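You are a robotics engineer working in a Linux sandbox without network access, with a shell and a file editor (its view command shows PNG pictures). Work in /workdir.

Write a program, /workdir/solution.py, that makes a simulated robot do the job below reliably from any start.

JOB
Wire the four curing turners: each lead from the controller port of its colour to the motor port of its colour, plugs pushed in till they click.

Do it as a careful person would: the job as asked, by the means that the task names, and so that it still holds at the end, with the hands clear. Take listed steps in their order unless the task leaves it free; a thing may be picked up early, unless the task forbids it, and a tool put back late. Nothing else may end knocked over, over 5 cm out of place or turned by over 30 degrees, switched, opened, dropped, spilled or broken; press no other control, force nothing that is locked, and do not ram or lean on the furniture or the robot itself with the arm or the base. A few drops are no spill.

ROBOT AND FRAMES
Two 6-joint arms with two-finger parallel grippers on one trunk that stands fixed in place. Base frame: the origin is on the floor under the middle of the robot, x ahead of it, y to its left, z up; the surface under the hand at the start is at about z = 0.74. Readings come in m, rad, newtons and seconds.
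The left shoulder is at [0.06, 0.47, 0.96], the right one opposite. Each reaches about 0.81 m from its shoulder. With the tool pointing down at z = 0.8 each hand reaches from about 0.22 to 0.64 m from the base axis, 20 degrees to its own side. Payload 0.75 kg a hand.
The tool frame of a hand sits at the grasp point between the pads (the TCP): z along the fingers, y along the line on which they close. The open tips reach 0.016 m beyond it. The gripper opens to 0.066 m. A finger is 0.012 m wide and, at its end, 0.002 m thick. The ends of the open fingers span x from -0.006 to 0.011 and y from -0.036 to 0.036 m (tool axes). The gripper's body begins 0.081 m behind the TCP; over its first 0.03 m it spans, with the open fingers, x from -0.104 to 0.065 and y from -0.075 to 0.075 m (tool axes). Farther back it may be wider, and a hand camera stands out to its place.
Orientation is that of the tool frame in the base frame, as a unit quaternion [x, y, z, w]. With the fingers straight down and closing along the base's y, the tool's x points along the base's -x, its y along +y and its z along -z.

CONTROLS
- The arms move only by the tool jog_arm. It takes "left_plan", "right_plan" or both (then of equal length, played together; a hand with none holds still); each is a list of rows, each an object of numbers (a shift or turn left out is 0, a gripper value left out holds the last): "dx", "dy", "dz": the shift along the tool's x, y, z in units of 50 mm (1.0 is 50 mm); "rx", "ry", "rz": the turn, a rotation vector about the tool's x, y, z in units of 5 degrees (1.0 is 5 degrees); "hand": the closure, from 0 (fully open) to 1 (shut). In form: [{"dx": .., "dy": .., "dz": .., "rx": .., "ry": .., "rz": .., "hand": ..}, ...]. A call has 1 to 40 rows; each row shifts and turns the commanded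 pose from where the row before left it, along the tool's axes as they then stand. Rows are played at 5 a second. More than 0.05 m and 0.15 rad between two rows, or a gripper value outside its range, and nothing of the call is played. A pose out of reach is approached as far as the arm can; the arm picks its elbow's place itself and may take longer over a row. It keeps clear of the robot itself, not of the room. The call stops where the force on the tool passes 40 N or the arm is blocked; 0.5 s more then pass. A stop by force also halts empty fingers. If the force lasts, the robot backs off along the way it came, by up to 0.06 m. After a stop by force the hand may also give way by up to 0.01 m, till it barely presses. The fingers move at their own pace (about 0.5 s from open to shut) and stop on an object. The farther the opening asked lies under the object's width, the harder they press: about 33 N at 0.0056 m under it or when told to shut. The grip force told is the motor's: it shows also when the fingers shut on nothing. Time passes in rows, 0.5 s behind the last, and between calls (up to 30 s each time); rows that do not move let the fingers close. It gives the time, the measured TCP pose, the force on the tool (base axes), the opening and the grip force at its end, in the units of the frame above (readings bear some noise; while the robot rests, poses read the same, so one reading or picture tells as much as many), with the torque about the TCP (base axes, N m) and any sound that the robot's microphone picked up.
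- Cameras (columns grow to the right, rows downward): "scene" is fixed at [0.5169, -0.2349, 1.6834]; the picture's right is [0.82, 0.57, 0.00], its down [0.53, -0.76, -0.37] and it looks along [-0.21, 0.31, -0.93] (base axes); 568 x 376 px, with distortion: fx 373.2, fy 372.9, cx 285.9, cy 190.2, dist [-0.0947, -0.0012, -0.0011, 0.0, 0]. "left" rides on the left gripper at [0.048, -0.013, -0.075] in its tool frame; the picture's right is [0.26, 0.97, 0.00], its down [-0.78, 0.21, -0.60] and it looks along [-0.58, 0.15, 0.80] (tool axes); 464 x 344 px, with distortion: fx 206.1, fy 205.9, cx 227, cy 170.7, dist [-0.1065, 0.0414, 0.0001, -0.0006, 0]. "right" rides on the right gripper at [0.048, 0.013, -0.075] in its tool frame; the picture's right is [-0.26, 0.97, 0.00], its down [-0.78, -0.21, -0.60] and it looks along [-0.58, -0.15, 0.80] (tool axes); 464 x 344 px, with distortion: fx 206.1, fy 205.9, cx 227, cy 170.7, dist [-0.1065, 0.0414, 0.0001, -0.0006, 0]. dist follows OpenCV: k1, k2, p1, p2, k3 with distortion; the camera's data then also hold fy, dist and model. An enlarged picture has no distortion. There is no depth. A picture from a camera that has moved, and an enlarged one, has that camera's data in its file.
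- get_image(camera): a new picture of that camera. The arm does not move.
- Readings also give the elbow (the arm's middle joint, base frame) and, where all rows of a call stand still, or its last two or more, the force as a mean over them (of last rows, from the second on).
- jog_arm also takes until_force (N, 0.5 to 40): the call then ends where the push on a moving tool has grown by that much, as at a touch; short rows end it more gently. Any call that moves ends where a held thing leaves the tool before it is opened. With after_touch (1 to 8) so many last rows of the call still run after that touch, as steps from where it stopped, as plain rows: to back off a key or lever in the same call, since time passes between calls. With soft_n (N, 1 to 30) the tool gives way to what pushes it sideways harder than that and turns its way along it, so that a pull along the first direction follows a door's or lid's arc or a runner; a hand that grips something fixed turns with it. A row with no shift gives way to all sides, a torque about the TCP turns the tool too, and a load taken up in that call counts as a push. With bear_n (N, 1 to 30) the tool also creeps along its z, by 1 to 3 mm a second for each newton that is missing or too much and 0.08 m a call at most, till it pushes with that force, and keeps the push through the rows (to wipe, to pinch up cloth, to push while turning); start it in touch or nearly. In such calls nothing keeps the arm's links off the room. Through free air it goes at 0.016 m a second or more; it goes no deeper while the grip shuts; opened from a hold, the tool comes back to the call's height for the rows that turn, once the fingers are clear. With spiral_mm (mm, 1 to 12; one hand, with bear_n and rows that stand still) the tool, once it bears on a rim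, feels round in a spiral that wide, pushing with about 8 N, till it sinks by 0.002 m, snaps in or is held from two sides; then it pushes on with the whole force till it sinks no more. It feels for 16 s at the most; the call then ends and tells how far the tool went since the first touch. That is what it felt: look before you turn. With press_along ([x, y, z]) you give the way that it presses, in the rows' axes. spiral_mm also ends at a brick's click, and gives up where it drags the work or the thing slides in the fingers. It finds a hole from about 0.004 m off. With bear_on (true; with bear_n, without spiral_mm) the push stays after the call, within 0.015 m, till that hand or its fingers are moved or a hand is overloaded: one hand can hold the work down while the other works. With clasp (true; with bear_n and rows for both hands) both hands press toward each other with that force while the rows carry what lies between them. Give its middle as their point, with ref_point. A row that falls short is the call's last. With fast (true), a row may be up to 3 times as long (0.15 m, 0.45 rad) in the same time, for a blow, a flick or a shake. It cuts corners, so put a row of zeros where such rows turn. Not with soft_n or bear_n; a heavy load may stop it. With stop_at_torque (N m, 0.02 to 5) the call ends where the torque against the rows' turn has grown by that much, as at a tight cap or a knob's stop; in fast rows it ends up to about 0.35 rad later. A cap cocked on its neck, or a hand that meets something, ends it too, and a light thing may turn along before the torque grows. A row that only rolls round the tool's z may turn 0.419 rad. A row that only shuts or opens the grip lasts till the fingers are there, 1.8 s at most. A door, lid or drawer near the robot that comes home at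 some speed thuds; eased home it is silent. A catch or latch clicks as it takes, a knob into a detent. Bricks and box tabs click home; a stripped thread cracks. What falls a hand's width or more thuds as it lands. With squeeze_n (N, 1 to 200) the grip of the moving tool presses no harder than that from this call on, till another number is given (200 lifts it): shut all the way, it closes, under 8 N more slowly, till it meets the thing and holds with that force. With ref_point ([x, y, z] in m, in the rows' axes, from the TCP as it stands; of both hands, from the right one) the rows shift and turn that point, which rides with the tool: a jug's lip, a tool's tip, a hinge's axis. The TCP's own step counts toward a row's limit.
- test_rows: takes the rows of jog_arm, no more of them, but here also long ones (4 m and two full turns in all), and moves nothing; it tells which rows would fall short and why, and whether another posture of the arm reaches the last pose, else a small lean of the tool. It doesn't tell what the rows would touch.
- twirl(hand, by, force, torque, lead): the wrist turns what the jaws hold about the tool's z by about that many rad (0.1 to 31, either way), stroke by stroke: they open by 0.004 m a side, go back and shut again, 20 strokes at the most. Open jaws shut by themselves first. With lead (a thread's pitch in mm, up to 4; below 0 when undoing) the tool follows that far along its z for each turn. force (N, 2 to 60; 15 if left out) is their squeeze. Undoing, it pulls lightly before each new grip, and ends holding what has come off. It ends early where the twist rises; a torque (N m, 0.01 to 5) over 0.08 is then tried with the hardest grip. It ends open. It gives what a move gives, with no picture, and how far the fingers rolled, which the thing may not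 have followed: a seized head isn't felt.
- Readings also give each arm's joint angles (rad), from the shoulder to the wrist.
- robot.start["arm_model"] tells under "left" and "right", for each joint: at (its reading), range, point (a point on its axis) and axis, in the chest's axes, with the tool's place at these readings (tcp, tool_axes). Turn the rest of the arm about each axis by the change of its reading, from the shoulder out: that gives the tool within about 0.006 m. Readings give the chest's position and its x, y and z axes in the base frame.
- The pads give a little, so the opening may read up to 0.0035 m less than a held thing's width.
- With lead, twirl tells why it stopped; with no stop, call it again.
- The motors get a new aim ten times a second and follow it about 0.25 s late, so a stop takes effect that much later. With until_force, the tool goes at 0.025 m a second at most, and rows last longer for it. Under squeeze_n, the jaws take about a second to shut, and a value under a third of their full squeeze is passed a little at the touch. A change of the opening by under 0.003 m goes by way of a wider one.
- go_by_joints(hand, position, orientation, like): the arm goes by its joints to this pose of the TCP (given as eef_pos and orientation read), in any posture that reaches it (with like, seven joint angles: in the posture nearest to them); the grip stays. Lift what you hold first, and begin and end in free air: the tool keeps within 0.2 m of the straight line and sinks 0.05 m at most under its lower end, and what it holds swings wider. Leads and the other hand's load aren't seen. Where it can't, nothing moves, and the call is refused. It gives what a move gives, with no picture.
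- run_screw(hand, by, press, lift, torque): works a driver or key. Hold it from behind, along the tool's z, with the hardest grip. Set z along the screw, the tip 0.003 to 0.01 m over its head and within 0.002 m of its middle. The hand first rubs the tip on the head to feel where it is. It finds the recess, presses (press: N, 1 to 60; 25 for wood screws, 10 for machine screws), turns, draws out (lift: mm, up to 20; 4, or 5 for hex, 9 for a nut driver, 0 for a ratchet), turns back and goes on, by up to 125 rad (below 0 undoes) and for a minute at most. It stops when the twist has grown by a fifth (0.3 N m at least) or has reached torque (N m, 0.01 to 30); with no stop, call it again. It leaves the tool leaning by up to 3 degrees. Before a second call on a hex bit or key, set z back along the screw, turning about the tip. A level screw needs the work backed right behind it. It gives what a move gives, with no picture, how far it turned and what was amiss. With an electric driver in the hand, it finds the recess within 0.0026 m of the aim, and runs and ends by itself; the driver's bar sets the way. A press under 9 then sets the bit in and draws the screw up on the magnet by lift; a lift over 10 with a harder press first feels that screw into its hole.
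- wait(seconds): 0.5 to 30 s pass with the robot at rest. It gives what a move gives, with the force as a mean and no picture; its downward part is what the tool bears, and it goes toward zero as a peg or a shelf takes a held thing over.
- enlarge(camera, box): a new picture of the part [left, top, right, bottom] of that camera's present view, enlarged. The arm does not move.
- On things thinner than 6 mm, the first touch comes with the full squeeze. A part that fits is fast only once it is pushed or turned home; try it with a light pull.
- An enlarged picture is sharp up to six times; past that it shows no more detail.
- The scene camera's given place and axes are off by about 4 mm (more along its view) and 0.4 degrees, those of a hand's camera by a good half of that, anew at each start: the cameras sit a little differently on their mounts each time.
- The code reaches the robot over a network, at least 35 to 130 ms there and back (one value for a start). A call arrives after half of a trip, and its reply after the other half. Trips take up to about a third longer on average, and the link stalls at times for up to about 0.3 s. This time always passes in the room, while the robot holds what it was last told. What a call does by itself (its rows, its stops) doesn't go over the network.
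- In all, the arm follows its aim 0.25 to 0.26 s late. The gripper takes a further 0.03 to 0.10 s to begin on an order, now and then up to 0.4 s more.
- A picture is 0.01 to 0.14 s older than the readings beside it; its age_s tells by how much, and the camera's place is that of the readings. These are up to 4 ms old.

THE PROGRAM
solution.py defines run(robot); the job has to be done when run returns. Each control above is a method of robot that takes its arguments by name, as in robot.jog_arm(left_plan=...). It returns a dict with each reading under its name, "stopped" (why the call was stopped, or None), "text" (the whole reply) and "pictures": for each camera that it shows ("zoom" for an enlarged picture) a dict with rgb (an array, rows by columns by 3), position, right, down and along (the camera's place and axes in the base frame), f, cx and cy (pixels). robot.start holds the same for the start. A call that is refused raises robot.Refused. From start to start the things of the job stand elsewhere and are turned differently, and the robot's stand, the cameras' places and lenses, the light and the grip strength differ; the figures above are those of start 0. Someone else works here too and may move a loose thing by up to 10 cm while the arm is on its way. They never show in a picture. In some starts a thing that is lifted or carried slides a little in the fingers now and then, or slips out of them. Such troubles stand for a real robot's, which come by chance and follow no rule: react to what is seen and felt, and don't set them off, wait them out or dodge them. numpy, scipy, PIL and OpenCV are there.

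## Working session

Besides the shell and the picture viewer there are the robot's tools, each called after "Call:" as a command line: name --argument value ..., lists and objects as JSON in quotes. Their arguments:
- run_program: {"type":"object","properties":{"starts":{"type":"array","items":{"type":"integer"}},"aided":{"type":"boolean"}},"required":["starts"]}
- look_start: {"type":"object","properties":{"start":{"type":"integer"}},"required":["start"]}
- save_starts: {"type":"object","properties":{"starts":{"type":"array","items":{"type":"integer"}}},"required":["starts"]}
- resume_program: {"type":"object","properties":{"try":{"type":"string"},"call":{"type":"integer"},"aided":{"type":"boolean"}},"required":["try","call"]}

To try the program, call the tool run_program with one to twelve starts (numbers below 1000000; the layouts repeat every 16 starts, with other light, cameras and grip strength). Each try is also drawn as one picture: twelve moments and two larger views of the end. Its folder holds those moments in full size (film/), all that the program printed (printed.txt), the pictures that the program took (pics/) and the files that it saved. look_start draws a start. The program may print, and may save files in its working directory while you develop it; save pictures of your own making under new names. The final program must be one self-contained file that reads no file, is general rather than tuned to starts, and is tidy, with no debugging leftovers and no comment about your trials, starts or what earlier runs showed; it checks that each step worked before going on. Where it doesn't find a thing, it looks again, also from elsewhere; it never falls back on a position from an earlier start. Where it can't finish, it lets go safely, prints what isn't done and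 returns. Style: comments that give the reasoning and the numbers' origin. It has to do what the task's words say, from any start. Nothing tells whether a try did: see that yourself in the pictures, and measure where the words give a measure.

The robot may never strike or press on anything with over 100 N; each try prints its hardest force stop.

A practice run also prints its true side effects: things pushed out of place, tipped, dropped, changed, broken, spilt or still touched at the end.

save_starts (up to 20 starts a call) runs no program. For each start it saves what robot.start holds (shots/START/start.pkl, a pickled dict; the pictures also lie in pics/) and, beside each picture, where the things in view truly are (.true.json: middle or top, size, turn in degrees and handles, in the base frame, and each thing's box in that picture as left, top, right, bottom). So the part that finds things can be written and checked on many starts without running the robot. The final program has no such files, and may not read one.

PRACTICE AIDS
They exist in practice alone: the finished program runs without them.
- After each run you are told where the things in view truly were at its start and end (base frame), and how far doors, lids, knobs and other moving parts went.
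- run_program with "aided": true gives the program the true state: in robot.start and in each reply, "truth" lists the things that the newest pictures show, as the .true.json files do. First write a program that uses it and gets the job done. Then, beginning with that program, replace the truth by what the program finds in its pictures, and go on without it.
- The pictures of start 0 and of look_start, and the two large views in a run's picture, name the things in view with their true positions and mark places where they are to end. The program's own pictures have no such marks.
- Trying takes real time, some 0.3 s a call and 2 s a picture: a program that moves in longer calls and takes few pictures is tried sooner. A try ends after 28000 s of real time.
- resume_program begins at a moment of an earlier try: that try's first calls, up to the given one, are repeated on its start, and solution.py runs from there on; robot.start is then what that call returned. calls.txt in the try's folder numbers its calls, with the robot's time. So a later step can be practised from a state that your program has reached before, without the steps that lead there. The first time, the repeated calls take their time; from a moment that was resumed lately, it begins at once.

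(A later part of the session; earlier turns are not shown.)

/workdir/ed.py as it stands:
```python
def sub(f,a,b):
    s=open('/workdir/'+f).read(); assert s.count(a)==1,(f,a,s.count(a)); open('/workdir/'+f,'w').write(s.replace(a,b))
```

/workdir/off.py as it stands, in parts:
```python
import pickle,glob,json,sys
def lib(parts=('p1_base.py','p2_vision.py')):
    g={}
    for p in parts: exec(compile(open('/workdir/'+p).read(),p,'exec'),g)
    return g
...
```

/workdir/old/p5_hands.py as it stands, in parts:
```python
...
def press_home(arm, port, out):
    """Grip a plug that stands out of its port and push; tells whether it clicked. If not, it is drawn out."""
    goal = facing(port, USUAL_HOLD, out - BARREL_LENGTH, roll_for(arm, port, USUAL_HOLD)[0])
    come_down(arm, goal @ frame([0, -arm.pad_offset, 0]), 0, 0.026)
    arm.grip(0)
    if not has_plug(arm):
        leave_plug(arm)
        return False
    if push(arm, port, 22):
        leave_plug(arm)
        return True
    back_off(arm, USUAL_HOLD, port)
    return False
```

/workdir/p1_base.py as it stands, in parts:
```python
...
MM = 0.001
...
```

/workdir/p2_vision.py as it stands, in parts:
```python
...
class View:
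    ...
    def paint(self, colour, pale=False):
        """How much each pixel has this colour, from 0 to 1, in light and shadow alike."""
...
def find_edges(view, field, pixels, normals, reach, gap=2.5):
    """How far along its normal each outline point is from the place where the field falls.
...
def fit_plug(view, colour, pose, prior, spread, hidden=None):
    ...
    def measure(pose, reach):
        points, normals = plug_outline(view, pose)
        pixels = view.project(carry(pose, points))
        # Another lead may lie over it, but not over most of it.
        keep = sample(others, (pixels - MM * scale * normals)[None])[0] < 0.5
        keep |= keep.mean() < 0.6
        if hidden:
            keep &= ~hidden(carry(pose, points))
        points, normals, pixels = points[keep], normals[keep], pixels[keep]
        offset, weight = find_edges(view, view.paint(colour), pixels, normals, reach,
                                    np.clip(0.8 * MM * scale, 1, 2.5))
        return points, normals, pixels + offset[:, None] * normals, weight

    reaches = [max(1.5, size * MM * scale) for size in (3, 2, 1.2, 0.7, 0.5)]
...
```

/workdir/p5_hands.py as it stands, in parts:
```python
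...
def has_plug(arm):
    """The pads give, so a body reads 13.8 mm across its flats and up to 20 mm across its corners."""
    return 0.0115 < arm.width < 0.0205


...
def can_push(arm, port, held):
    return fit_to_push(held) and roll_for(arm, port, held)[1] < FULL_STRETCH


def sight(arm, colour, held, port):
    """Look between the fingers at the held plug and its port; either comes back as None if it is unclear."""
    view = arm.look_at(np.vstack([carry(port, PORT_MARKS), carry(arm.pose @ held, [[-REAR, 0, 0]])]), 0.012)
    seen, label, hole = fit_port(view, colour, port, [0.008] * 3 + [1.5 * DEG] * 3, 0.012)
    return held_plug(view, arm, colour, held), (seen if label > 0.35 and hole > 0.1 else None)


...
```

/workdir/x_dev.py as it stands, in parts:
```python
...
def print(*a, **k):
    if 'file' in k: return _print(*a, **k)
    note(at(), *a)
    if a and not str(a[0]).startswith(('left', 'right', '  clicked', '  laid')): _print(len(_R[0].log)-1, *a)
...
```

```bash
cd /workdir && cat p5_hands.py
```

```text
# ---------------------------------------------------------------- taking hold

# Leaning, the hand keeps its body off the rig and its wrist nearer to the shoulder.
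LEAN = 22 * DEG
# Plugs are carried 40 mm above the motors' tops, along a lane halfway between the faces and the table's edge.
RIG_TOP = 0.84
CARRY_Z = RIG_TOP + 0.04
LANE_DEPTH = 0.15
# The hand's cross-sections in the tool's frame, as (z, least x, greatest x, half the width), with the fingers
# 28 mm apart: the body, the rack the fingers run on, their middle and their tips.
HAND = np.array([[-0.11, -0.104, 0.065, 0.075], [-0.081, -0.03, 0.03, 0.075],
                 [-0.04, -0.015, 0.02, 0.04], [0.016, -0.006, 0.011, 0.016]])
HAND_CORNERS = np.array([[x, side * y, z] for z, *xs, y in HAND for x in xs for side in (-1, 1)]
                        + [[x, side * 0.035, -0.081] for x in (-0.104, 0.065) for side in (-1, 1)])
# 'spot' lies under the TCP, 'cable' is how far behind the plug its cable is pinched (0 for a hold on the body).
# Costs are scaled so that 2 stands for one further move.
Grasp = namedtuple('Grasp', 'cost spot roll opening cable')


def on_table(spot, roll=0.0, opening=0.0, lean=LEAN):
    """The tool's pose over a spot with its lowest fingertip on the table."""
    tool = tool_pose([*spot[:2, 3], 0], heading_of(spot), lean, roll)
    tips = [[x, y, 0.016] for x in (-0.006, 0.011) for y in (-opening / 2, opening / 2)]
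    tool[2, 3] = TABLE_Z - carry(tool, tips)[:, 2].min()
    # Rolled, the fingertips would come down to one side of the spot.
    return frame(-spot[:3, 1] * (0.014 * tool[:3, 2] @ spot[:3, 1])) @ tool


# How a plug is meant to sit in the hand, in the tool's frame.
USUAL_HOLD = np.linalg.inv(on_table(frame([-4 * MM, 0, 0]))) @ frame([0, 0, LYING_Z])


def pitch_in_hand(held):
    """How far the plug's nose is tipped down from the usual."""
    return -np.arcsin(held[:3, 0] @ USUAL_HOLD[:3, 2])


def fit_to_push(held):
    """Whether the pads have enough of the plug's body, and their tips will stay off the port's face."""
    fingertip, pad = carry(np.linalg.inv(held), [[-0.006, 0, 0.016], [0.002, 0, 0.01]])
    return (held[:3, 0] @ USUAL_HOLD[:3, 0] > np.cos(16 * DEG) and fingertip[0] < BODY[0] / 2 - 1.5 * MM
            and pad[0] > -BODY[0] / 2 + 3 * MM and fingertip[2] < 2 * MM)


def knocks_plug(tool, rig):
    """Whether the hand, coming straight down to this pose, meets a plug that is home."""
    cores = [carry(rig.seat(name), [x, 0, -rise]) for name in rig.filled for x in (0.006, -0.006, -0.016)
             for rise in (0, 0.015, 0.03)]
    x, y, z = carry(np.linalg.inv(tool), np.reshape(cores, (-1, 3))).T
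    least, greatest, half = (np.interp(z, HAND[:, 0], column) for column in HAND[:, 1:].T)
    # Half a plug's width and 4 mm for the arm's error.
    margin = 11.5 * MM
    return np.any((z < 0.016 + margin) & (x > least - margin) & (x < greatest + margin) & (np.abs(y) < half + margin))


def strain(arm, tool, rig):
    """The cost of a pose for this arm: nothing if it is easy, endless if it is out of reach or touches the rig."""
    stretch = arm.stretch(tool)
    if stretch > FULL_STRETCH or abs(arm.twist(tool)) > 155 * DEG:
        return np.inf
    corners = carry(tool, HAND_CORNERS)
    low = corners[corners[:, 2] < RIG_TOP + 5 * MM]
    # The robot's deck is about as high as the rig and ends at x = 0.15.
    if np.any((low[:, 0] < 0.17) | (rig.clearance(low) < 12 * MM)) or knocks_plug(tool, rig):
        return np.inf
    return 0.5 * max(0, stretch - EASY_STRETCH) / (FULL_STRETCH - EASY_STRETCH)


def holds(plug, chart):
    """Places for the fingers round a plug or its cable, each with the cost of what lies in their way."""
    foreign = np.max([layer for colour, layer in chart.cables.items() if colour != plug.colour], axis=0)
    # The leaning fingers cover about 10 mm to either side of the TCP, and 6 mm outward from the pads.
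    span = (-10 * MM, 10 * MM)

    def trapping(spot):
        """A wired cable that hangs between the fingers would be carried off with the plug."""
        return chart.area(chart.overhead, spot, (-20 * MM, 15 * MM), (0, 12 * MM)) / 40

    for along, opening in product((-4, 1, -9, 10, -16) if plug.share else (), (28 * MM, 22 * MM)):
        spot = flat(plug.pose) @ frame([along * MM, 0, 0])
        flanks = (9.5 * MM, opening / 2 + 6 * MM)
        cost = (chart.area(chart.solid, spot, span, flanks) / 8 + chart.area(foreign, spot, span, (0, 6 * MM)) / 10
                + chart.area(chart.any_cable, spot, span, flanks) / 250 + trapping(spot)
                + 0.04 * abs(along + 4) + 0.3 * (opening < 25 * MM))
        # Only a hold near the middle is fit for pushing; any other costs a further move.
        yield Grasp(cost + 2 * (not -10 < along < 2), spot, 0.0, opening, 0.0)
    for cable, spot in chart.follow(plug, 0.14)[2::2]:
        opening = 16 * MM
        cost = (chart.area(chart.solid, spot, span, (0, opening / 2 + 6 * MM)) / 8 + trapping(spot)
                + chart.area(foreign, spot, span, (0, opening / 2 + 3 * MM)) / 15
                + chart.area(chart.cables[plug.colour], spot, span, (6 * MM, opening / 2 + 3 * MM)) / 30)
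        # The farther from the plug, the less it is known where the plug will come to lie.
        yield Grasp(cost + 3.5 + 12 * cable, spot @ frame([-3 * MM, 0, 0]), 0.0, opening, cable)


def best_grasp(arm, plug, chart, misses):
    """This arm's cheapest grasp of a plug, or None; the places of earlier misses are shunned."""
    best = None
    for hold in holds(plug, chart):
        missed = sum(np.linalg.norm((miss - hold.spot)[:2, 3]) < 16 * MM for miss in misses)
        for turn, roll in product((0, np.pi), np.array([0, 12, -12]) * DEG):
            cost = hold.cost + 2 * missed + 0.6 * bool(roll) + bool(turn) * (0.5 if hold.cable else 2.5)
            if best and cost > best.cost:
                continue
            spot = hold.spot @ level([0, 0, 0], turn)
            cost += strain(arm, on_table(spot, roll, hold.opening), chart.rig)
            if cost < (best.cost if best else np.inf):
                best = hold._replace(cost=cost, spot=spot, roll=roll)
    return best


def raised(pose, height):
    return frame([0, 0, height]) @ pose


def at_height(pose, z):
    return raised(pose, z - pose[2, 3])


def hover(arm, tool, point, width):
    """Go to where the camera has a point in clear view, with the hand turned as in this pose."""
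    # From 0.1 m up the camera sees the 0.12 m of table ahead of the fingers.
    pose = frame([*point[:2], tool[2, 3] + 0.10] + 0.055 * unit(tool[:3, 0] * [1, 1, 0]), tool[:3, :3])
    way = [raised(pose, 0.04), pose] if arm.pose[2, 3] > pose[2, 3] + 0.04 else [pose]
    arm.move(*(arm.within_reach(pose, point) for pose in way), width=width, stride=0.04, rest=2)


def look_closely(arm, plug, grasp, rig, misses):
    """See a plug and its cable from near and choose the grasp anew; returns plug and grasp, or None."""
    for _ in range(2):
        behind = carry(plug.pose, [-0.012, 0, 0])
        hover(arm, on_table(grasp.spot, grasp.roll), (grasp.spot[:3, 3] + behind) / 2, grasp.opening)
        chart = Chart([arm.look_at([behind, carry(plug.pose, [-0.06, 0, 0]), grasp.spot[:3, 3]], 0.05)], rig)
        near = [p for p in chart.plugs if p.colour == plug.colour and distance(p.pose, plug.pose) < 0.035]
        if near:
            plug = min(near, key=lambda p: distance(p.pose, plug.pose))
        elif not plug.share or any(distance(miss, grasp.spot) < 0.02 for miss in misses):
            plug = plug._replace(share=0.0)
        else:
            print(f'  the {plug.colour} plug is not where it was seen')
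            return None
        planned, grasp = grasp, best_grasp(arm, plug, chart, misses)
        if grasp is None:
            print(f'  the {plug.colour} plug is out of reach')
            return None
        # A cable that hangs above the table seems to lie elsewhere, unless the camera looks along it.
        if distance(grasp.spot, planned.spot) < 0.03:
            break
    return plug, grasp


def come_down(arm, goal, height, width):
    """Stop this high over a goal. Friction leaves the first step some millimetres off, so the rest is asked again."""
    top = max(arm.pose[2, 3], goal[2, 3] + height + 0.04)
    arm.move(at_height(arm.pose, top), at_height(goal, top), raised(goal, height + 0.03), rest=0, width=width)
    arm.move(raised(goal, height + 0.012), rest=0)
    for above in (0.004, 0.0):
        arm.creep(raised(goal, height + above), (0, 0, -1))
        if np.linalg.norm((arm.pose - goal)[:2, 3]) < 1.2 * MM:
            break


def feel_down(arm, goal, beyond):
    """Lower the tool till it touches; returns how far above the goal it stopped."""
    for _ in range(3):
        # A joint that turns round can pass for a touch, so a stop too high up is tried again.
        arm.move(arm.shifted([0, 0, goal[2, 3] - beyond - arm.pose[2, 3]]), stride=0.005, rest=0, until_force=6)
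        if arm.pose[2, 3] - goal[2, 3] < 4 * MM:
            break
    return arm.pose[2, 3] - goal[2, 3]


def has_plug(arm):
    """The pads give, so a body reads 13.8 mm across its flats and up to 20 mm across its corners."""
    return 0.0115 < arm.width < 0.0205


def has_cable(arm):
    """A cable is 4.5 mm thick; fingers shut on nothing read 0."""
    return 0.001 < arm.width < 0.008


def close_on(arm, goal, opening):
    """Set the fingertips on the table and shut them; tells whether they got down."""
    come_down(arm, goal, 0.02, opening)
    above = feel_down(arm, goal, 8 * MM)
    if above > 8 * MM:
        print(f'  a finger stopped {above / MM:.0f} mm above the table')
        return False
    arm.move(arm.shifted([0, 0, 1.5 * MM]), rest=0)
    arm.grip(0)
    return True


def let_go(arm, opening):
    arm.grip(opening)
    arm.move(arm.shifted([0, 0, 0.07]), rest=0)


def held_plug(view, arm, colour, held):
    """The plug's pose in the hand, without its roll about the barrel, or None if it is unclear."""
    tool, expected = np.linalg.inv(arm.pose), arm.pose @ held

    def hidden(points):
        """The finger on the camera's side hides that flank, but for its rear."""
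        flank = -arm.side * (carry(tool, points)[:, 1] - held[1, 3]) > arm.width / 2 - 2.5 * MM
        return flank & (carry(np.linalg.inv(expected), points)[:, 0] > -12 * MM)

    # A plug that stood on an edge is held across its corners, and the opening tells how far it is rolled.
    roll = np.interp(arm.width, [0.0145, 0.0175, 0.0195], np.array([0, 18, 40]) * DEG)
    guesses = [tipped(expected, pitch, way) for pitch in np.arange(-36, 37, 6) * DEG for way in {roll, -roll}]
    # The pads fix its heading; it can slide between them and tip.
    spread = [0.004] * 3 + [DEG + roll / 3, 6 * DEG, DEG]
    fits = [fit_plug(view, colour, guess, frame(expected[:3, 3], guess[:3, :3]), spread, hidden)
            for guess in match_plug(view, colour, guesses, 7 * MM)[:3]]
    plug, share = max(fits, key=lambda fit: fit[1])
    if share < 0.55:
        return None
    plug = tool @ plug
    if share > 0.7:
        arm.pad_offset += 0.3 * (plug[1, 3] - arm.pad_offset)
    up = unit(np.cross(plug[:3, 0], held[:3, 1]))
    return frame(plug[:3, 3], np.column_stack([plug[:3, 0], np.cross(up, plug[:3, 0]), up]))


def grasp_pose(arm, plug, grasp, lean=LEAN):
    """The tool's pose for a grasp. The plug's own height tells where the table lies in this arm's readings here."""
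    rise = np.clip(plug.pose[2, 3] - LYING_Z, -3 * MM, 2 * MM)
    return raised(on_table(grasp.spot, grasp.roll, grasp.opening, lean), rise) @ frame([0, -arm.pad_offset, 0])


def pick(arm, plug, grasp, rig):
    """Take a plug up by its body; returns its pose in the hand, or None with the hand empty and above it."""
    held, lean = None, LEAN
    for last in (False, True):
        if not close_on(arm, grasp_pose(arm, plug, grasp, lean), grasp.opening):
            break
        held = np.linalg.inv(on_table(grasp.spot, lean=lean)) @ flat(plug.pose, LYING_Z)
        held = tipped(frame([0, arm.pad_offset, 0]) @ held, LEAN - lean)
        seen = held_plug(arm.look_at(carry(arm.pose, held[:3, 3]), 0.035), arm, plug.colour, held)
        # Too wide a hold that doesn't show a rolled plug has caught a cable beside it.
        if not has_plug(arm) or (arm.width > 0.0155 and seen is None):
            print(f'  the fingers closed to {arm.width / MM:.1f} mm, not on the {plug.colour} plug')
            break
        held = held if seen is None else seen
        # A twisted cable can hold the plug's nose in the air; the hand then leans to match and grips anew.
        lean -= np.clip(pitch_in_hand(held), -20 * DEG, 20 * DEG) * (held[:3, 0] @ USUAL_HOLD[:3, 0] > 0)
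        if last or abs(lean - LEAN) < 10 * DEG or strain(arm, grasp_pose(arm, plug, grasp, lean), rig) == np.inf:
            # A plug near the faces is drawn out from under the seated ones before it goes up.
            room = rig.clearance(carry(plug.pose, [[TIP, 0, 0], [-REAR, 0, 0]])).min()
            back = rig.row[:3, 0] * min(0, room - 0.05)
            arm.move(arm.shifted(back + [0, 0, 0.006]), at_height(arm.shifted(back), CARRY_Z), rest=0)
            return held
        arm.grip(grasp.opening)
    let_go(arm, grasp.opening)
    return None


def draw_out(arm, plug, grasp, chart):
    """Pinch a cable and draw it over the table till its plug lies in the open."""
    rig, tool = chart.rig, grasp_pose(arm, plug, grasp)
    clutter, away = chart.clutter(plug.colour), unit((grasp.spot - plug.pose)[:3, 3] * [1, 1, 0])

    def cost(shift):
        hand, spot = frame(shift) @ tool, frame(shift) @ flat(plug.pose)
        # The hand needs 0.09 m before the faces and 0.14 m before the deck; the table ends just left of the rig.
        room = min(rig.clearance(spot[:3, 3]) - 0.09, spot[0, 3] - 0.29, 0.26 - rig.across(spot), 0)
        # A seated partner must not be pulled at; it comes out at 8 N.
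        tether = CABLE_LENGTH - 0.04 - grasp.cable
        taut = sum(max(0, distance(hand, seat) - tether) for seat in rig.seats(plug.colour))
        return (strain(arm, hand, rig) - 30 * room + 100 * taut + 1.5 * (1 - unit(shift) @ away)
                + chart.area(clutter, spot, (-0.03, 0.03), (0, 0.022)) / 200)

    shift = min((length * level([0, 0, 0], heading)[:3, 0] for length in (0.05, 0.08, 0.11)
                 for heading in np.arange(0, 360, 20) * DEG), key=cost)
    if cost(shift) < np.inf and close_on(arm, tool, grasp.opening) and has_cable(arm):
        arm.move(arm.shifted([0, 0, 0.02]), arm.shifted(shift + [0, 0, 0.02]), arm.shifted(shift + [0, 0, 0.008]),
                 stride=0.012, rest=0)
    else:
        print(f'  no hold on the {plug.colour} cable')
    let_go(arm, grasp.opening)


def travel(arm, rig, goal):
    """Carry the held plug to above a goal. Sideways it goes along a lane, so the trailing plug keeps off the rig."""
    start, goal = at_height(arm.pose, CARRY_Z), at_height(goal, CARRY_Z)
    (start_x, start_y, _), (goal_x, goal_y, _) = rig.local(start[:3, 3]), rig.local(goal[:3, 3])
    way = [start, goal]
    if abs(goal_y - start_y) > 0.08:
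        corners = ((start_x, 0.75 * start_y + 0.25 * goal_y), (goal_x, goal_y))
        way[1:1] = [at_height(frame(rig.spot(max(-x, LANE_DEPTH), y)[:3, 3], pose[:3, :3]), CARRY_Z)
                    for (x, y), pose in zip(corners, way)]
    arm.move(*way, stride=0.02, rest=0)


def lift_clear(arm, crossing, landing, goal):
    """Lift the held lead out of a crossing till it hangs free, and come down so that its other plug lands on a spot."""
    def aloft(point, z):
        pose = frame([*point[:2], z], goal[:3, :3])
        return arm.within_reach(pose, pose[:3, 3])

    # The stiff cable holds the other plug 0.05 m behind the hand and 0.36 m below it.
    over = landing[:3, 3] - 0.05 * unit(goal[:3, 0] * [1, 1, 0])
    touch = TABLE_Z + 0.36
    arm.move(aloft(crossing, touch + 0.11), aloft(over, touch + 0.08), aloft(over, touch),
             aloft((over + goal[:3, 3]) / 2, touch - 0.08), at_height(goal, CARRY_Z), stride=0.02, rest=0)


def laying(spot, held):
    """The tool's pose that lays the held plug on a spot; the hand follows its tilt only in part."""
    pitch = pitch_in_hand(held)
    return spot @ np.linalg.inv(tipped(held, np.clip(pitch, -15 * DEG, 15 * DEG) - pitch))


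def put_down(arm, rig, held, spot):
    """Carry the held plug to a spot, lower it till it touches, and let go."""
    goal = laying(spot, held)
    travel(arm, rig, goal)
    if has_plug(arm):
        arm.move(raised(goal, 0.025), stride=0.02, rest=0)
        arm.move(raised(goal, 0.015), rest=0)
        feel_down(arm, goal, 6 * MM)
    else:
        print('  it slipped out of the fingers')
    let_go(arm, 0.028)


# ---------------------------------------------------------------- plugging in

# A plug meets its catch 5 mm from home and passes it at 14 N; one that is caught stands out by 3 mm at the most.
CLICK_FORCE = 14
CAUGHT = 3.5 * MM


def facing(port, held, gap, roll):
    """The tool's pose that puts the held plug's tip this far before a port."""
    return port @ nudge([-TIP - gap, 0, 0, roll, 0, 0]) @ np.linalg.inv(held)


def roll_for(arm, port, held):
    """The least roll about the round barrel that brings a port within easy reach, and the stretch then."""
    for roll in np.arange(0, 25, 3) * DEG * -arm.side:
        stretch = arm.stretch(facing(port, held, -BARREL_LENGTH, roll))
        if stretch < EASY_STRETCH:
            break
    return roll, stretch


def can_push(arm, port, held):
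    return fit_to_push(held) and roll_for(arm, port, held)[1] < FULL_STRETCH


def sight(arm, colour, held, port):
    """Look between the fingers at the held plug and its port; either comes back as None if it is unclear."""
    view = arm.look_at(np.vstack([carry(port, PORT_MARKS), carry(arm.pose @ held, [[-REAR, 0, 0]])]), 0.012)
    seen, label, hole = fit_port(view, colour, port, [0.008] * 3 + [1.5 * DEG] * 3, 0.012)
    return held_plug(view, arm, colour, held), (seen if label > 0.35 and hole > 0.1 else None)


def tip_before(arm, held, port):
    """The held plug's tip in the port's frame."""
    return carry(np.linalg.inv(port) @ arm.pose @ held, [TIP, 0, 0])


def push_in(arm, held, port, roll):
    """Slide the barrel in as far as the catch, 4 mm deep, and press it home; tells whether it clicked."""
    clicks, axis = arm.clicks, port[:3, 0]
    for _ in range(2):
        if tip_before(arm, held, port)[0] < 2.5 * MM:
            arm.creep(facing(port, held, -4 * MM, roll), axis, carry(held, [TIP, 0, 0]))
    if tip_before(arm, held, port)[0] < 1.5 * MM:
        # The tip stands on the face, so it has to feel for the hole.
        arm.jog([{'dx': 0.0}] * 3, bear_n=6, spiral_mm=4, press_along=(axis @ arm.pose[:3, :3]).tolist())
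    return arm.clicks > clicks or (tip_before(arm, held, port)[0] > 1.5 * MM and arm.press(axis, 2 * CLICK_FORCE))


def leave_plug(arm):
    """Open no wider than the 40 mm between ports allow, and go up before going back, so the cable isn't pulled."""
    arm.grip(0.027)
    arm.move(arm.shifted([0, 0, 0.03]), arm.shifted([-0.02, 0, 0.08]), rest=0)


def back_off(arm, held, port):
    """Draw the held plug back till its tip is 15 mm before the face."""
    arm.move(arm.shifted(-(0.015 + max(0, tip_before(arm, held, port)[0])) * port[:3, 0]), stride=0.01, rest=0)


def line_up(arm, colour, held, port, roll):
    """Bring the plug's tip just before the hole, by sight; returns whether it is there, its hold and the port."""
    hole_seen = plug_seen = False
    for gap in (0.036, 0.022, 0.011):
        if gap > 0.02:
            arm.move(facing(port, held, gap, roll))
        else:
            arm.creep(facing(port, held, gap, roll), port[:3, 0], carry(held, [TIP, 0, 0]), rest=1)
        now, seen = sight(arm, colour, held, port)
        held, port = (held if now is None else now), (port if seen is None else seen)
        hole_seen, plug_seen = hole_seen or seen is not None, plug_seen or now is not None
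        if not has_plug(arm) or not can_push(arm, port, held):
            return False, held, port
    if not (hole_seen and plug_seen):
        return False, held, port
    # The hole's funnel takes 2 mm of error.
    for gap in (0.007, 0.004, 0.003):
        arm.creep(facing(port, held, gap, roll), port[:3, 0], carry(held, [TIP, 0, 0]))
        tip = tip_before(arm, held, port)
        if tip[0] > -6 * MM and np.linalg.norm(tip[1:]) < 0.8 * MM:
            break
    return True, held, port


def plug_in(arm, rig, name, held):
    """Push the held plug into a port till it clicks, and let go; returns whether it did, and the last hold."""
    colour, port = name[0], rig.ports[name]
    travel(arm, rig, facing(port, held, 0.05, roll_for(arm, port, held)[0]))
    for _ in range(3):
        if not has_plug(arm) or not can_push(arm, port, held):
            break
        roll, _ = roll_for(arm, port, held)
        arm.move(facing(port, held, 0.05, roll), rest=0)
        lined_up, held, port = line_up(arm, colour, held, port, roll)
        if not lined_up:
            print(f'  the {colour} plug is not lined up with its hole')
            break
        if push_in(arm, held, port, roll):
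            leave_plug(arm)
            return True, held
        print(f'  no click from the {colour} plug')
        back_off(arm, held, port)
    arm.move(facing(port, USUAL_HOLD, 0.05, 0), rest=0)
    return False, held


def inspect(arm, rig, name):
    """Look at a port from near. Returns its pose as seen, and how far its plug stands out from home:
    endless if the hole is empty, None if the picture doesn't tell."""
    colour, seat = name[0], rig.seat(name)
    hover(arm, seat @ np.linalg.inv(USUAL_HOLD), seat[:3, 3], 0.04)
    view = arm.look_at(np.vstack([carry(rig.ports[name], PORT_MARKS), carry(seat, [[-REAR, 0, 0]])]), 0.02)
    spread = [0.004] * 3 + [1.5 * DEG] * 3
    port, label, _ = fit_port(view, colour, rig.ports[name], spread, 0.012, with_hole=False)
    if label < 0.4:
        return rig.ports[name], None
    # In the hole a plug can only slide and roll.
    guesses = [port @ nudge([-BODY[0] / 2 - out, 0, 0, roll, 0, 0])
               for out in np.arange(0, 9, 2) * MM for roll in np.arange(-30, 46, 15) * DEG]
    guess = match_plug(view, colour, guesses, 0)[0]
    plug, share = fit_plug(view, colour, guess, guess, [0.004, 0.0007, 0.0003, 15 * DEG, 3 * DEG, 3 * DEG])
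    if share > 0.6:
        return port, -carry(np.linalg.inv(port), plug[:3, 3])[0] - BODY[0] / 2
    return port, np.inf if find_hole(view, port, 2 * MM * view.scale(port[:3, 3]))[1] > 0.2 else None


def press_home(arm, port, out):
    """Grip a plug that stands out of its port and push; tells whether it is caught. If not, it is drawn out."""
    goal = facing(port, USUAL_HOLD, out - BARREL_LENGTH, roll_for(arm, port, USUAL_HOLD)[0])
    come_down(arm, goal @ frame([0, -arm.pad_offset, 0]), 0, 0.026)
    arm.grip(0)
    caught = out < CAUGHT
    if has_plug(arm):
        caught |= arm.press(port[:3, 0], CLICK_FORCE if caught else 2 * CLICK_FORCE)
    if has_plug(arm) and not caught:
        back_off(arm, USUAL_HOLD, port)
    else:
        leave_plug(arm)
    return caught
```

```bash
cd /workdir && cat p6_job.py; cat x_dev.py x_fault.py
```

```text
# ---------------------------------------------------------------- the job

# A lead's ends can lie this far apart before its stiff cable pulls hard.
SLACK_SPAN = 0.26
# A wired lead's loop reaches this far from the faces.
LOOP_DEPTH = 0.21
# The whole job takes 13 moves if none goes wrong.
MOST_MOVES = 45
# 'turn' ranks the errands, in the units of a grasp's cost; with no port, the plug is only set aside.
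Errand = namedtuple('Errand', 'turn plug port goal')


class Job:
    """Wires the leads from right to left, each into a stretch of table that has been cleared for it.

    A lead wired over a loose plug would trap it. So the leads of the left motors are first drawn aside, to the
    free table right of the rig, and come back past the finished ones. Each move is chosen from a new look.
    """

    def __init__(self, arms, rig):
        self.arms, self.rig, self.chart = arms, rig, None
        self.order = sorted((colour for colour in COLOURS if len(rig.free_ports(colour)) == 2),
                            key=lambda colour: rig.across(rig.ports[colour, 'controller']))
        self.late = [colour for colour in self.order if rig.across(rig.ports[colour, 'motor']) > 0]
        # The leads on their way to the ports, the grasps that failed, the plugs laid down and the pops seen to.
        self.begun, self.misses, self.laid, self.pops = set(), [], [], 0

    def stand_back(self, lean=20 * DEG, aside=0.0):
        """From here the faces lie just clear of the fingers in the pictures, and 0.26 m of table before them."""
        x, y = self.rig.row[0, 3] - 0.335, self.rig.row[1, 3] + aside
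        move_both(self.arms, {
            'left': facing_down(self.arms['left'], [x, 0.2 + aside, 1.17], lean, np.arctan2(y - aside - 0.08, 0.5)),
            'right': facing_down(self.arms['right'], [x, y - 0.35, 1.17], lean)})

    def look(self, lean, aside):
        """Chart the table from three views: its left, its middle and the stretch right of the rig."""
        self.stand_back(lean, aside)
        self.chart = Chart([self.arms[name].look([left, 0, left + 230, 172])
                            for name, left in (('left', 112), ('right', 214), ('right', 10))], self.rig)

    def covers(self, colour, plug):
        """Whether this lead is yet to be wired and would then lie on a plug of another."""
        x, y, _ = self.rig.local(plug.pose[:3, 3])
        ends = [self.rig.across(self.rig.ports[colour, kind]) for kind in ('motor', 'controller')]
        return (colour != plug.colour and bool(self.rig.free_ports(colour)) and -x < LOOP_DEPTH + 0.04
                and min(ends) - 0.05 < y < max(ends) + 0.05)

    def in_the_way(self, plug):
        """Whether a plug of a late lead has to be drawn aside before the others are wired."""
        return (plug.colour in self.late and plug.colour not in self.begun
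                and any(self.covers(colour, plug) for colour in self.order if colour not in self.late))

    def snag(self, colour):
        """Where a lead that has lain there from the start may be hooked into a wired one, or None."""
        return None if colour in self.begun or colour in self.late else self.chart.crossing(colour)

    def to_port(self, turn, plug, port):
        return Errand(turn, plug, port, self.rig.spot(LANE_DEPTH, self.rig.across(self.rig.ports[port])))

    def errands(self):
        """What could be done next. A plug carried past its partner twists the cable, so that ranks 7 later."""
        rig = self.rig
        for number, colour in enumerate(self.order):
            plugs, ports = self.chart.loose(colour), rig.free_ports(colour)
            if any(map(self.in_the_way, plugs)):
                # The lead that is needed last goes first and farthest. Its right plug leads and the other trails.
                depth = 0.10 - 0.2 * self.late.index(colour)
                led = rig.across(plugs[0].pose) < rig.right_end - 0.25
                if not led:
                    yield Errand(-3 * number, plugs[0], None, rig.spot(depth, rig.right_end - 0.37))
                yield Errand(-3 * number + 7 * (not led), plugs[-1], None, rig.spot(depth, rig.right_end - 0.13))
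                continue
            # A half-wired lead is finished first, and one that would cover another's plug waits for it.
            turn = (10 * (number + 1) + 20 * (colour in self.late) - 12 * (len(ports) == 1)
                    + 13 * any(self.covers(colour, plug) for plug in self.chart.plugs))
            if plugs and self.snag(colour) is not None:
                # A hooked lead is first lifted clear by its left plug, the one away from the wired loops.
                yield Errand(turn - 7, plugs[-1], None, rig.spot(0.13, 0.24))
            if len(plugs) < len(ports):
                ports.sort(key=lambda port: port[1] != 'motor')
            # The right plug goes to the right port; the motor's plug has farther to go and leads the way.
            for plug, port in zip(plugs, ports):
                yield self.to_port(turn + 7 * (len(ports) == 2 and port[1] != 'motor'), plug, port)

    def takers(self, errand):
        """The arms that reach an errand's port or, if the plug is only set aside, the arm on that side."""
        if errand.port:
            return [arm for arm in self.arms.values() if can_push(arm, self.rig.ports[errand.port], USUAL_HOLD)]
        return [arm for arm in self.arms.values() if arm.side * self.rig.across(errand.goal) > 0]

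    def port_cost(self, arm, port):
        """The more an arm has to roll and stretch for a port, the worse it steers there."""
        roll, stretch = roll_for(arm, self.rig.ports[port], USUAL_HOLD)
        return abs(roll) + 15 * max(0, stretch - EASY_STRETCH)

    def choose(self):
        """The next errand with its arm and grasp, or None if no plug is to be had."""
        least, best = np.inf, None
        for errand in sorted(self.errands(), key=lambda errand: errand.turn):
            for arm in self.arms.values():
                grasp = errand.turn < least and best_grasp(arm, errand.plug, self.chart, self.misses)
                if not grasp:
                    continue
                cost = errand.turn + grasp.cost
                if arm not in self.takers(errand):
                    # It has to pass the plug on by way of the table, and shouldn't do so again and again.
                    cost += 2 + sum(giver is arm and port == errand.port for giver, port, _ in self.laid)
                elif errand.port:
                    cost += self.port_cost(arm, errand.port)
                if cost < least:
                    least, best = cost, (errand, arm, grasp)
        return best

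    def spots_toward(self, errand):
        """Places and headings for laying a plug down, as (cost, depth, across, heading)."""
        rig, plug = self.rig, errand.plug
        seats = rig.seats(plug.colour)
        others = [p.pose for p in self.chart.loose(plug.colour) if distance(p.pose, plug.pose) > 0.02]
        partner = (seats + others + [plug.pose])[0]
        for depth, across in product(np.arange(-0.14, 0.22, 0.015), np.arange(rig.right_end - 0.42, 0.25, 0.015)):
            spot = rig.spot(depth, across)
            if rig.clearance(spot[:3, 3]) < 0.09 or spot[0, 3] < 0.29:
                continue
            cost = 4 * distance(spot, errand.goal) + sum(15 * max(0, distance(spot, s) - SLACK_SPAN) for s in seats)
            cost += sum(port == errand.port and distance(spot, used) < 0.02 for _, port, used in self.laid)
            # The springy cable stays put as a V: the farther apart its plugs, the more they point outward.
            apart = across - rig.across(partner)
            natural = np.sign(apart) * np.clip(5 * (abs(apart) - 0.06), 0, 55 * DEG)
            for heading in np.arange(-150, 151, 25) * DEG:
                yield cost + 0.6 * (heading - natural) ** 2, depth, across, heading

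    def best_spot(self, arm, errand, held):
        """A clear spot toward the goal where this arm can lay the plug and one of the takers can pick it up."""
        rig, chart, takers = self.rig, self.chart, self.takers(errand)
        clutter = chart.clutter(errand.plug.colour)
        least, best = np.inf, flat(errand.plug.pose, LYING_Z)
        for cost, *place in sorted(self.spots_toward(errand)):
            if cost > least:
                break
            spot = rig.spot(*place)
            cost += strain(arm, laying(spot, held), rig)
            if cost < least:
                cost += min([strain(taker, laying(spot, USUAL_HOLD), rig) for taker in takers] + [5.0])
            if cost < least:
                cost += (chart.area(clutter, spot, (-0.03, 0.03), (0, 0.022)) / 300
                         + chart.area(chart.solid, spot, (-0.05, 0.04), (0, 0.035)) / 400)
            if cost < least:
                least, best = cost, spot
        return best

    def unhook(self, arm, crossing, spot, held):
        """Bring the held plug over a spot through the air. Its partner stays on its right, or the cable would curl."""
        print('  lifting its lead clear')
        other = next(other for other in self.arms.values() if other is not arm)
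        other.move(facing_down(other, [0.2, 0.45 * other.side, 1.15], 20 * DEG), stride=0.04, rest=0)
        lift_clear(arm, crossing, self.rig.spot(LANE_DEPTH, self.rig.across(spot) - 0.24), laying(spot, held))

    def deliver(self, arm, errand, held):
        """Plug in the held plug or, failing that, lay it down where it can be taken again."""
        rig, port, colour = self.rig, errand.port, errand.plug.colour
        crossing = None if port else self.snag(colour)
        if port or crossing is not None:
            self.begun.add(colour)
        tried = bool(port) and can_push(arm, rig.ports[port], held)
        if tried:
            beyond = at_height(laying(rig.spot(0.19, 0.27, 30 * DEG), held), CARRY_Z)
            if colour in self.late and not rig.seats(colour) and strain(arm, beyond, rig) < np.inf:
                # Its partner trails 0.3 m behind and has to come clear of the wired loops on the right.
                travel(arm, rig, beyond)
            clicked, held = plug_in(arm, rig, port, held)
            if clicked:
                print(f'  clicked into the {port[1]}')
                rig.filled.add(port)
                return
        if has_plug(arm):
            spot = self.best_spot(arm, errand, held)
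            self.laid.append((arm, port, spot))
            if crossing is not None:
                self.unhook(arm, crossing, spot, held)
            put_down(arm, rig, held, spot)
            return
        print(f'  the {colour} plug slipped out of the fingers')
        let_go(arm, 0.028)
        if tried:
            self.check([port])

    def see_to(self, arm, port):
        """Look at a port from near, and press its plug on while it stands out; one that won't go is put in anew."""
        rig, (colour, kind) = self.rig, port
        for last in (False, False, True):
            seen, out = inspect(arm, rig, port)
            # Where the picture doesn't tell, the click counts.
            if out is None:
                return
            (rig.filled.add if out < CAUGHT else rig.filled.discard)(port)
            # The picture tells the depth to about 1 mm.
            if out < 1.5 * MM or out == np.inf or last:
                return
            print(f'the {colour} plug stands out of the {kind} by {out / MM:.1f} mm')
            if press_home(arm, seen, out):
                rig.filled.add(port)
            elif has_plug(arm):
                self.deliver(arm, self.to_port(0, Plug(colour, rig.seat(port), 1.0), port), USUAL_HOLD)

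    def check(self, ports):
        """See to each of these ports with the arm that reaches it best."""
        for arm in self.arms.values():
            own = [port for port in ports if arm is min(self.arms.values(), key=lambda a: self.port_cost(a, port))]
            if own:
                self.stand_back()
            for port in sorted(own, key=lambda port: self.rig.across(self.rig.ports[port])):
                self.see_to(arm, port)
        self.pops = sum(arm.pops for arm in self.arms.values())

    def move(self, errand, arm, grasp):
        """Carry out one errand. A grasp that doesn't give a plug in the hand is remembered as a miss."""
        whither = f'to the {errand.port[1]}' if errand.port else 'aside'
        print(f'{arm.name} hand takes the {errand.plug.colour} plug {whither}')
        seen = look_closely(arm, errand.plug, grasp, self.rig, self.misses)
        if seen is None:
            self.misses.append(grasp.spot)
            return
        plug, grasp = seen
        if grasp.cable:
            draw_out(arm, plug, grasp, self.chart)
        elif (held := pick(arm, plug, grasp, self.rig)) is not None:
            self.deliver(arm, errand, held)
            return
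        self.misses.append(grasp.spot)

    def wired(self):
        return not any(map(self.rig.free_ports, self.order))

    def wire(self):
        """Look and move till all is wired; the ports are checked then, and whenever a plug is heard to pop out."""
        # Where a look shows nothing to take, the next is from elsewhere: (lean, shift to the left).
        outlooks = [(20 * DEG, 0.0), (8 * DEG, -0.06), (28 * DEG, 0.06)]
        idle = 0
        for _ in range(MOST_MOVES):
            self.look(*outlooks[idle])
            choice = self.choose()
            if choice:
                self.move(*choice)
            idle = 0 if choice else idle + 1
            if self.wired() or sum(arm.pops for arm in self.arms.values()) > self.pops:
                self.check(sorted(self.rig.filled))
            if self.wired() or idle == len(outlooks):
                break
        self.stand_back()


def set_down(arm, rig):
    """Whatever the hand holds goes back on the table."""
    if has_plug(arm) or has_cable(arm):
        put_down(arm, rig, USUAL_HOLD, rig.spot(LANE_DEPTH, rig.across(arm.pose)))


def run(robot):
    arms = {name: Arm(robot, name) for name in SIDE}
    rig = None
    try:
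        move_both(arms, {name: parking(arm) for name, arm in arms.items()})
        ports = survey_ports(arms)
        if ports:
            rig = Rig(ports)
            Job(arms, rig).wire()
    except robot.Refused as refusal:
        print(f'a call was refused: {refusal}')
        for arm in arms.values() if rig else ():
            set_down(arm, rig)
    undone = [f'{colour} {kind}' for colour, kind in product(COLOURS, ('controller', 'motor'))
              if rig is None or (colour, kind) not in rig.filled]
    print('not plugged in: ' + ', '.join(undone) if undone else 'all four leads are wired')


# ======== dev only
import pickle as _pk, time as _time, traceback as _tb
_notes = open('notes.txt', 'w')
def note(*a):
    print(*a, file=_notes, flush=True)
def fmt(T): return f'{T[0,3]*1000:.0f},{T[1,3]*1000:.0f},{T[2,3]*1000:.0f} h{heading_of(T)/DEG:.0f}'
class Log:
    def __init__(s, r):
        s.r = r; s.start = r.start; s.Refused = r.Refused; s.log = [('start', {}, r.start)]; s.npic = 0; s.charts = []; s.truth = r.start.get('truth')
    def __getattr__(s, n):
        def f(**k):
            r = getattr(s.r, n)(**k)
            slim = dict(r)
            if r.get('pictures'):
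                s.npic += 1
                slim['pictures'] = {c: {a: b for a, b in p.items() if a != 'rgb'} for c, p in r['pictures'].items()}
            if r.get('truth'): s.truth = r['truth']
            s.log.append((n, k, slim))
            ex = [l[:110] for l in r['text'].split('\n') if l.startswith(('heard', 'stopped', 'the '))]
            if 'until_force' in k: ex = [l for l in ex if l.startswith('heard')]
            if any(l.startswith('heard') and l != 'heard: snap' for l in ex): _print(len(s.log)-1, [l for l in ex if l.startswith('heard')])
            if ex: note(f'    [{len(s.log)-1}]', ex)
            return r
        return f
    def save(s): _pk.dump(s.log, open('log.pkl', 'wb')); _pk.dump(s.charts, open('charts.pkl', 'wb'))
_R = [None]
def at(): return f'[{len(_R[0].log)-1} p{_R[0].npic}]'
def wrapf(name, after):
    old = globals()[name]
    def f(*a, **k):
        r = old(*a, **k); after(r, *a, **k); return r
    globals()[name] = f
def _tip(arm, held, port):
    rel = between(port, arm.pose @ held @ frame([TIP, 0, 0])); return f'{(rel[:3]*1000).round(1)} {(rel[3:]/DEG).round(0)}'
_last = {}
wrapf('fit_plug', lambda r, *a, **k: (_last.update(fit=r[1]), _last.setdefault('shares', []).append(r[1])))
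wrapf('fit_port', lambda r, *a, **k: _last.update(port=r[1:]))
def _sight(r, arm, colour, held, port):
    h, p = (held if r[0] is None else r[0]), (port if r[1] is None else r[1]); _last.update(h=h, p=p)
    d = between(held, h)
    note('   ', at(), f'sight plug {_last["plug"]:.2f} moved {(d[:3]*1000).round(1)} {d[4]/DEG:.0f} port {_last["port"][0]:.2f} {_last["port"][1]:.2f} moved {(between(port, p)[:3]*1000).round(1)} tip', _tip(arm, h, p))
wrapf('sight', _sight)
wrapf('feel_down', lambda r, arm, goal, b: note('   ', at(), f'feel_down above {r*1000:.1f} off', (between(flat(goal @ level([0,0,0], np.pi)), arm.pose)[:2]*1000).round(1)))
def _hold(h): return None if h is None else f'{(between(USUAL_HOLD, h)[:3]*1000).round(1)} pitch {pitch_in_hand(h)/DEG:.0f} fit {fit_to_push(h)}'
wrapf('pick', lambda r, arm, *a: note('   ', at(), 'pick', _hold(r), 'width', arm.width))
def _hp(r, view, arm, colour, held):
    _last['plug'] = max(_last.pop('shares', [0]))
    if arm.pose[2, 3] < 0.772: note('   ', at(), 'in hand', _hold(r), f'share {_last["plug"]:.2f} width', arm.width)
_hp0 = held_plug
def held_plug(*a):
    _last['shares'] = []; r = _hp0(*a); _hp(r, *a); return r
wrapf('look_closely', lambda r, arm, plug, grasp, *a: note('   ', at(), f'grasp planned {grasp.cost:.1f} cable {grasp.cable} share {plug.share:.2f} at {fmt(plug.pose)} ->', r and f'{r[1].cost:.1f} cable {r[1].cable} open {r[1].opening} roll {r[1].roll/DEG:.0f} at {fmt(r[1].spot)}'))
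wrapf('put_down', lambda r, arm, rig, held, spot: note('   ', at(), 'laid down at', fmt(np.linalg.inv(rig.spot(0, 0)) @ spot)))
wrapf('draw_out', lambda r, arm, plug, grasp, chart: _print(len(_R[0].log)-1, 'drew out', plug.colour, grasp.cable, f'share {plug.share:.2f}'))
wrapf('inspect', lambda r, arm, rig, name: note('   ', at(), 'inspect', arm.name, name, r[1] and round(r[1]*1000, 1), f'label {_last["port"][0]:.2f} plug {_last["fit"]:.2f}'))
wrapf('survey_ports', lambda r, arms: _pk.dump((r, {n: (a.zeros, a.mount) for n, a in arms.items()}), open('cal.pkl', 'wb')))
_pi = push_in
def push_in(arm, held, port, roll):
    note('   ', at(), 'before push', _tip(arm, held, port), 'stretch', round(arm.stretch(arm.pose), 3), arm.force)
    n = len(_R[0].log); r = _pi(arm, held, port, roll)
    note('   ', at(), 'after push', _tip(arm, held, port), arm.force, arm.width, 'calls', ''.join('s' if 'bear_n' in e[1] else ('!' if 'snap' in e[2]['text'] else '.') for e in _R[0].log[n:]), r)
    return r
_lc = lift_clear
def lift_clear(arm, crossing, landing, goal):
    _lc(arm, crossing, landing, goal); note('   ', at(), 'flew', crossing, 'landing', fmt(landing), 'goal', fmt(goal))
_vi = View.__init__
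def _vi2(self, picture, gain):
    _vi(self, picture, gain); self.gain = gain
View.__init__ = _vi2
_ci = Chart.__init__
def _ci2(self, views, rig):
    _ci(self, views, rig); row = rig.row
    _R[0].charts.append(dict(call=len(_R[0].log)-1, pic=_R[0].npic, views=[(v.pose, v.f, v.centre, v.gain) for v in views], ports=rig.ports, filled=set(rig.filled),
        truth=[e[2].get('truth') for e in _R[0].log[-len(views):]]))
    note('   ', at(), 'chart', '; '.join(f'{p.colour[0]} {fmt(np.linalg.inv(rig.spot(0, 0)) @ p.pose)} {p.share:.2f}' for p in self.plugs))
    if len(views) > 1:
        im = np.full(CHART_CELLS + (3,), 255, np.float32)
        for c, bgr in dict(red=(0, 0, 255), yellow=(0, 200, 230), green=(0, 170, 0), blue=(255, 80, 0)).items():
            a = self.cables[c][..., None]; im = im * (1 - a) + a * np.array(bgr)
        im = (im * (1 - 0.35 * self.solid[..., None]) * (1 - 0.15 * self.overhead[..., None])).astype(np.uint8)
        for p in self.plugs:
            q = np.int32(cells(carry(p.pose, [[-0.015, 0, 0], [0.025, 0, 0]])))
            cv2.line(im, tuple(map(int, q[0])), tuple(map(int, q[1])), dict(red=(0, 0, 255), yellow=(0, 200, 230), green=(0, 170, 0), blue=(255, 80, 0))[p.colour], 5)
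        q = np.int32(cells(carry(row, [[0, 0.29, 0], [0, -0.29, 0], [0.3, -0.29, 0]])))
        cv2.polylines(im, [q], False, (0, 0, 0), 1)
        cv2.line(im, (850, 0), (850, 25), (0, 0, 0), 1)
        c = np.int32(cells(row[:3, 3]))
        cv2.imwrite(f'chart{len(_R[0].log)-1:04d}.png', cv2.copyMakeBorder(im, 200, 200, 200, 200, cv2.BORDER_CONSTANT)[c[1]+200-300:c[1]+200+160, c[0]+200-700:c[0]+200+330][::-1, ::-1])
Chart.__init__ = _ci2
_print = print
def print(*a, **k):
    if 'file' in k: return _print(*a, **k)
    note(at(), *a)
    if a and not str(a[0]).startswith(('left', 'right', '  clicked', '  laid')): _print(len(_R[0].log)-1, *a)
_run = run
def run(robot):
    np.set_printoptions(suppress=True, linewidth=200)
    _R[0] = Log(robot)
    try:
        _run(_R[0])
    except Exception:
        _print(_tb.format_exc()[-900:])
    finally:
        _R[0].save()



# ======== dev only: the program itself lets the plug fall now and then, to practise recovery
_fault = dict(n=0, armed=False, rng=None, at=())
def _arming(name):
    old = globals()[name]
    def f(arm, *a, **k):
        if _fault['rng'] is None:
            _fault['rng'] = np.random.default_rng(int(abs(_R[0].start['left_eef_pos'][0]) * 1e4) + 7)
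            _fault['at'] = set(_fault['rng'].choice(27, 4, replace=False))
        _fault['armed'] = name if _fault['n'] in _fault['at'] and has_plug(arm) else False
        _fault['n'] += 1
        return old(arm, *a, **k)
    globals()[name] = f
for _n in ('travel', 'line_up', 'lift_clear'): _arming(_n)
_jog = Arm.jog
def _jog2(self, rows, **o):
    if _fault['armed']:
        rows = [dict(r) for r in rows] + [{'dx': 0.0} for _ in range(4)]
        i = int(_fault['rng'].integers(len(rows) - 4))
        rows[i]['hand'] = 0.55; rows[i + 3]['hand'] = 1.0
        print('  FAULT in', _fault['armed'], i, 'of', len(rows) - 4)
        _fault['armed'] = False
    return _jog(self, rows, **o)
Arm.jog = _jog2
```

```bash
cd /workdir && python3 - <<'E'
from ed import sub
sub('p2_vision.py', """        points, normals, pixels = points[keep], normals[keep], pixels[keep]
        offset, weight = find_edges(view, view.paint(colour), pixels, normals, reach,
                                    np.clip(0.8 * MM * scale, 1, 2.5))
        return points, normals, pixels + offset[:, None] * normals, weight
""", """        offset, weight = find_edges(view, view.paint(colour), pixels, normals, reach,
                                    np.clip(0.8 * MM * scale, 1, 2.5))
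        return points[keep], normals[keep], (pixels + offset[:, None] * normals)[keep], weight[keep]
""")
sub('p5_hands.py', """        now, seen = sight(arm, colour, held, port)
        held, port = (held if now is None else now), (port if seen is None else seen)
        hole_seen, plug_seen = hole_seen or seen is not None, plug_seen or now is not None
        if not has_plug(arm) or not can_push(arm, port, held):
            return False, held, port
""", """        if not has_plug(arm):
            return False, held, port
        now, seen = sight(arm, colour, held, port)
        held, port = (held if now is None else now), (port if seen is None else seen)
        hole_seen, plug_seen = hole_seen or seen is not None, plug_seen or now is not None
        if not can_push(arm, port, held):
            return False, held, port
""")
sub('p6_job.py', """    except robot.Refused as refusal:
        print(f'a call was refused: {refusal}')
""", """    except (robot.Refused, ValueError, cv2.error) as error:
        # A refused call, or a picture that no fit can make sense of.
        print(f'cannot go on: {error}')
""")
E
./build.sh x_dev.py x_fault.py; ls runs | tail -14; cat trouble.py; cat ex.sh; cat mvs.sh; cat cm.py; ls runs/023_start116 | head -40; tail -30 runs/023_start116/printed.txt
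```

```text
022_start97
022_start98
023_start112
023_start113
023_start114
023_start115
023_start116
023_start118
023_start120
023_start122
023_start124
023_start125
023_start126
023_start127
# trouble.py RUNPREFIX: plugs that jump while both hands are open and high; sights that show a big slide
import pickle,sys,glob,re,numpy as np
for r in sorted(glob.glob(f'/workdir/runs/{sys.argv[1]}*')):
    L=pickle.load(open(r+'/log.pkl','rb')); last=None
    for i,(n,k,rep) in enumerate(L):
        t=rep.get('truth')
        if not t: continue
        now={}
        for x in t:
            if x['name'].endswith('plug'): now.setdefault(x['name'],[]).append(np.array(x['centre']))
        free=all(rep.get(h+'_grip_width',0.066)>0.021 and rep.get(h+'_eef_pos',[0,0,1])[2]>0.8 for h in('left','right'))
        if last and free and last[1] and n=='jog_arm':
            for c,ps in now.items():
                if len(ps)==2 and len(last[0].get(c,[]))==2:
                    d=max(min(np.linalg.norm(p-q) for q in last[0][c]) for p in ps)
                    if d>0.012: print(r[-12:],i,c,round(d,3))
        if n=='jog_arm': last=(now,free)
    for l in open(r+'/notes.txt'):
        m=re.search(r'sight plug \S+ moved \[([^\]]*)\] (\S+)',l)
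        if m and (np.abs(np.array(m.group(1).split(),float)).max()>3 or abs(float(m.group(2)))>10): print(r[-12:],re.sub(' +',' ',l[:90]).strip())
# ex.sh run from to : notes between two calls
awk -v a=$2 -v b=$3 '{ if (match($0,/\[[0-9]+/)) { n=substr($0,RSTART+1,RLENGTH-1)+0; if (n>=a && n<=b) print substr($0,1,230) } }' /workdir/runs/$1/notes.txt | sed 's/^ *//; s/  */ /g'
for r in /workdir/runs/$1_*; do echo -n "$(basename $r): "; grep "hand takes" $r/notes.txt | awk '{printf "%s%s%s ", substr($3,1,1), toupper(substr($7,1,1)), ($9=="aside"?"a":substr($11,1,1))}' | cut -c1-130; done
import sys,glob,cv2,numpy as np
run=sys.argv[1]; cols=int(sys.argv[2]) if len(sys.argv)>2 else 4
fs=sorted(glob.glob(f'/workdir/runs/{run}/chart*.png'))
if len(sys.argv)>3: fs=fs[int(sys.argv[3]):int(sys.argv[4])]
o=[]
for f in fs:
    im=cv2.imread(f); im=cv2.resize(im,None,fx=1640/cols/im.shape[1],fy=1640/cols/im.shape[1],interpolation=cv2.INTER_AREA)
    cv2.putText(im,f[-8:-4],(3,im.shape[0]-5),0,0.5,(0,0,0),1); im[:,-1]=0; im[-1]=0; o.append(im)
while len(o)%cols: o.append(np.zeros_like(o[0]))
cv2.imwrite('/workdir/v/c.png',np.vstack([np.hstack(o[i:i+cols]) for i in range(0,len(o),cols)]))
cal.pkl
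calls.txt
chart0023.png
chart0045.png
chart0070.png
chart0090.png
chart0114.png
chart0136.png
chart0166.png
chart0197.png
chart0220.png
chart0241.png
chart0262.png
chart0293.png
chart0316.png
chart0336.png
chart0357.png
chart0387.png
chart0409.png
chart0432.png
chart0464.png
chart0494.png
chart0517.png
chart0549.png
charts.pkl
film
film.png
log.pkl
notes.txt
pics
printed.txt
solution.py
102   FAULT in line_up 0 of 2
104   the blue plug is not lined up with its hole
105   the blue plug slipped out of the fingers
125   FAULT in travel 0 of 5
126 ['heard: thud']
127   the blue plug slipped out of the fingers
207   lifting its lead clear
251   FAULT in travel 2 of 9
252 ['heard: thud']
253   the green plug slipped out of the fingers
421   FAULT in travel 6 of 7
422 ['heard: thud']
423   the yellow plug slipped out of the fingers
596 all four leads are wired
```

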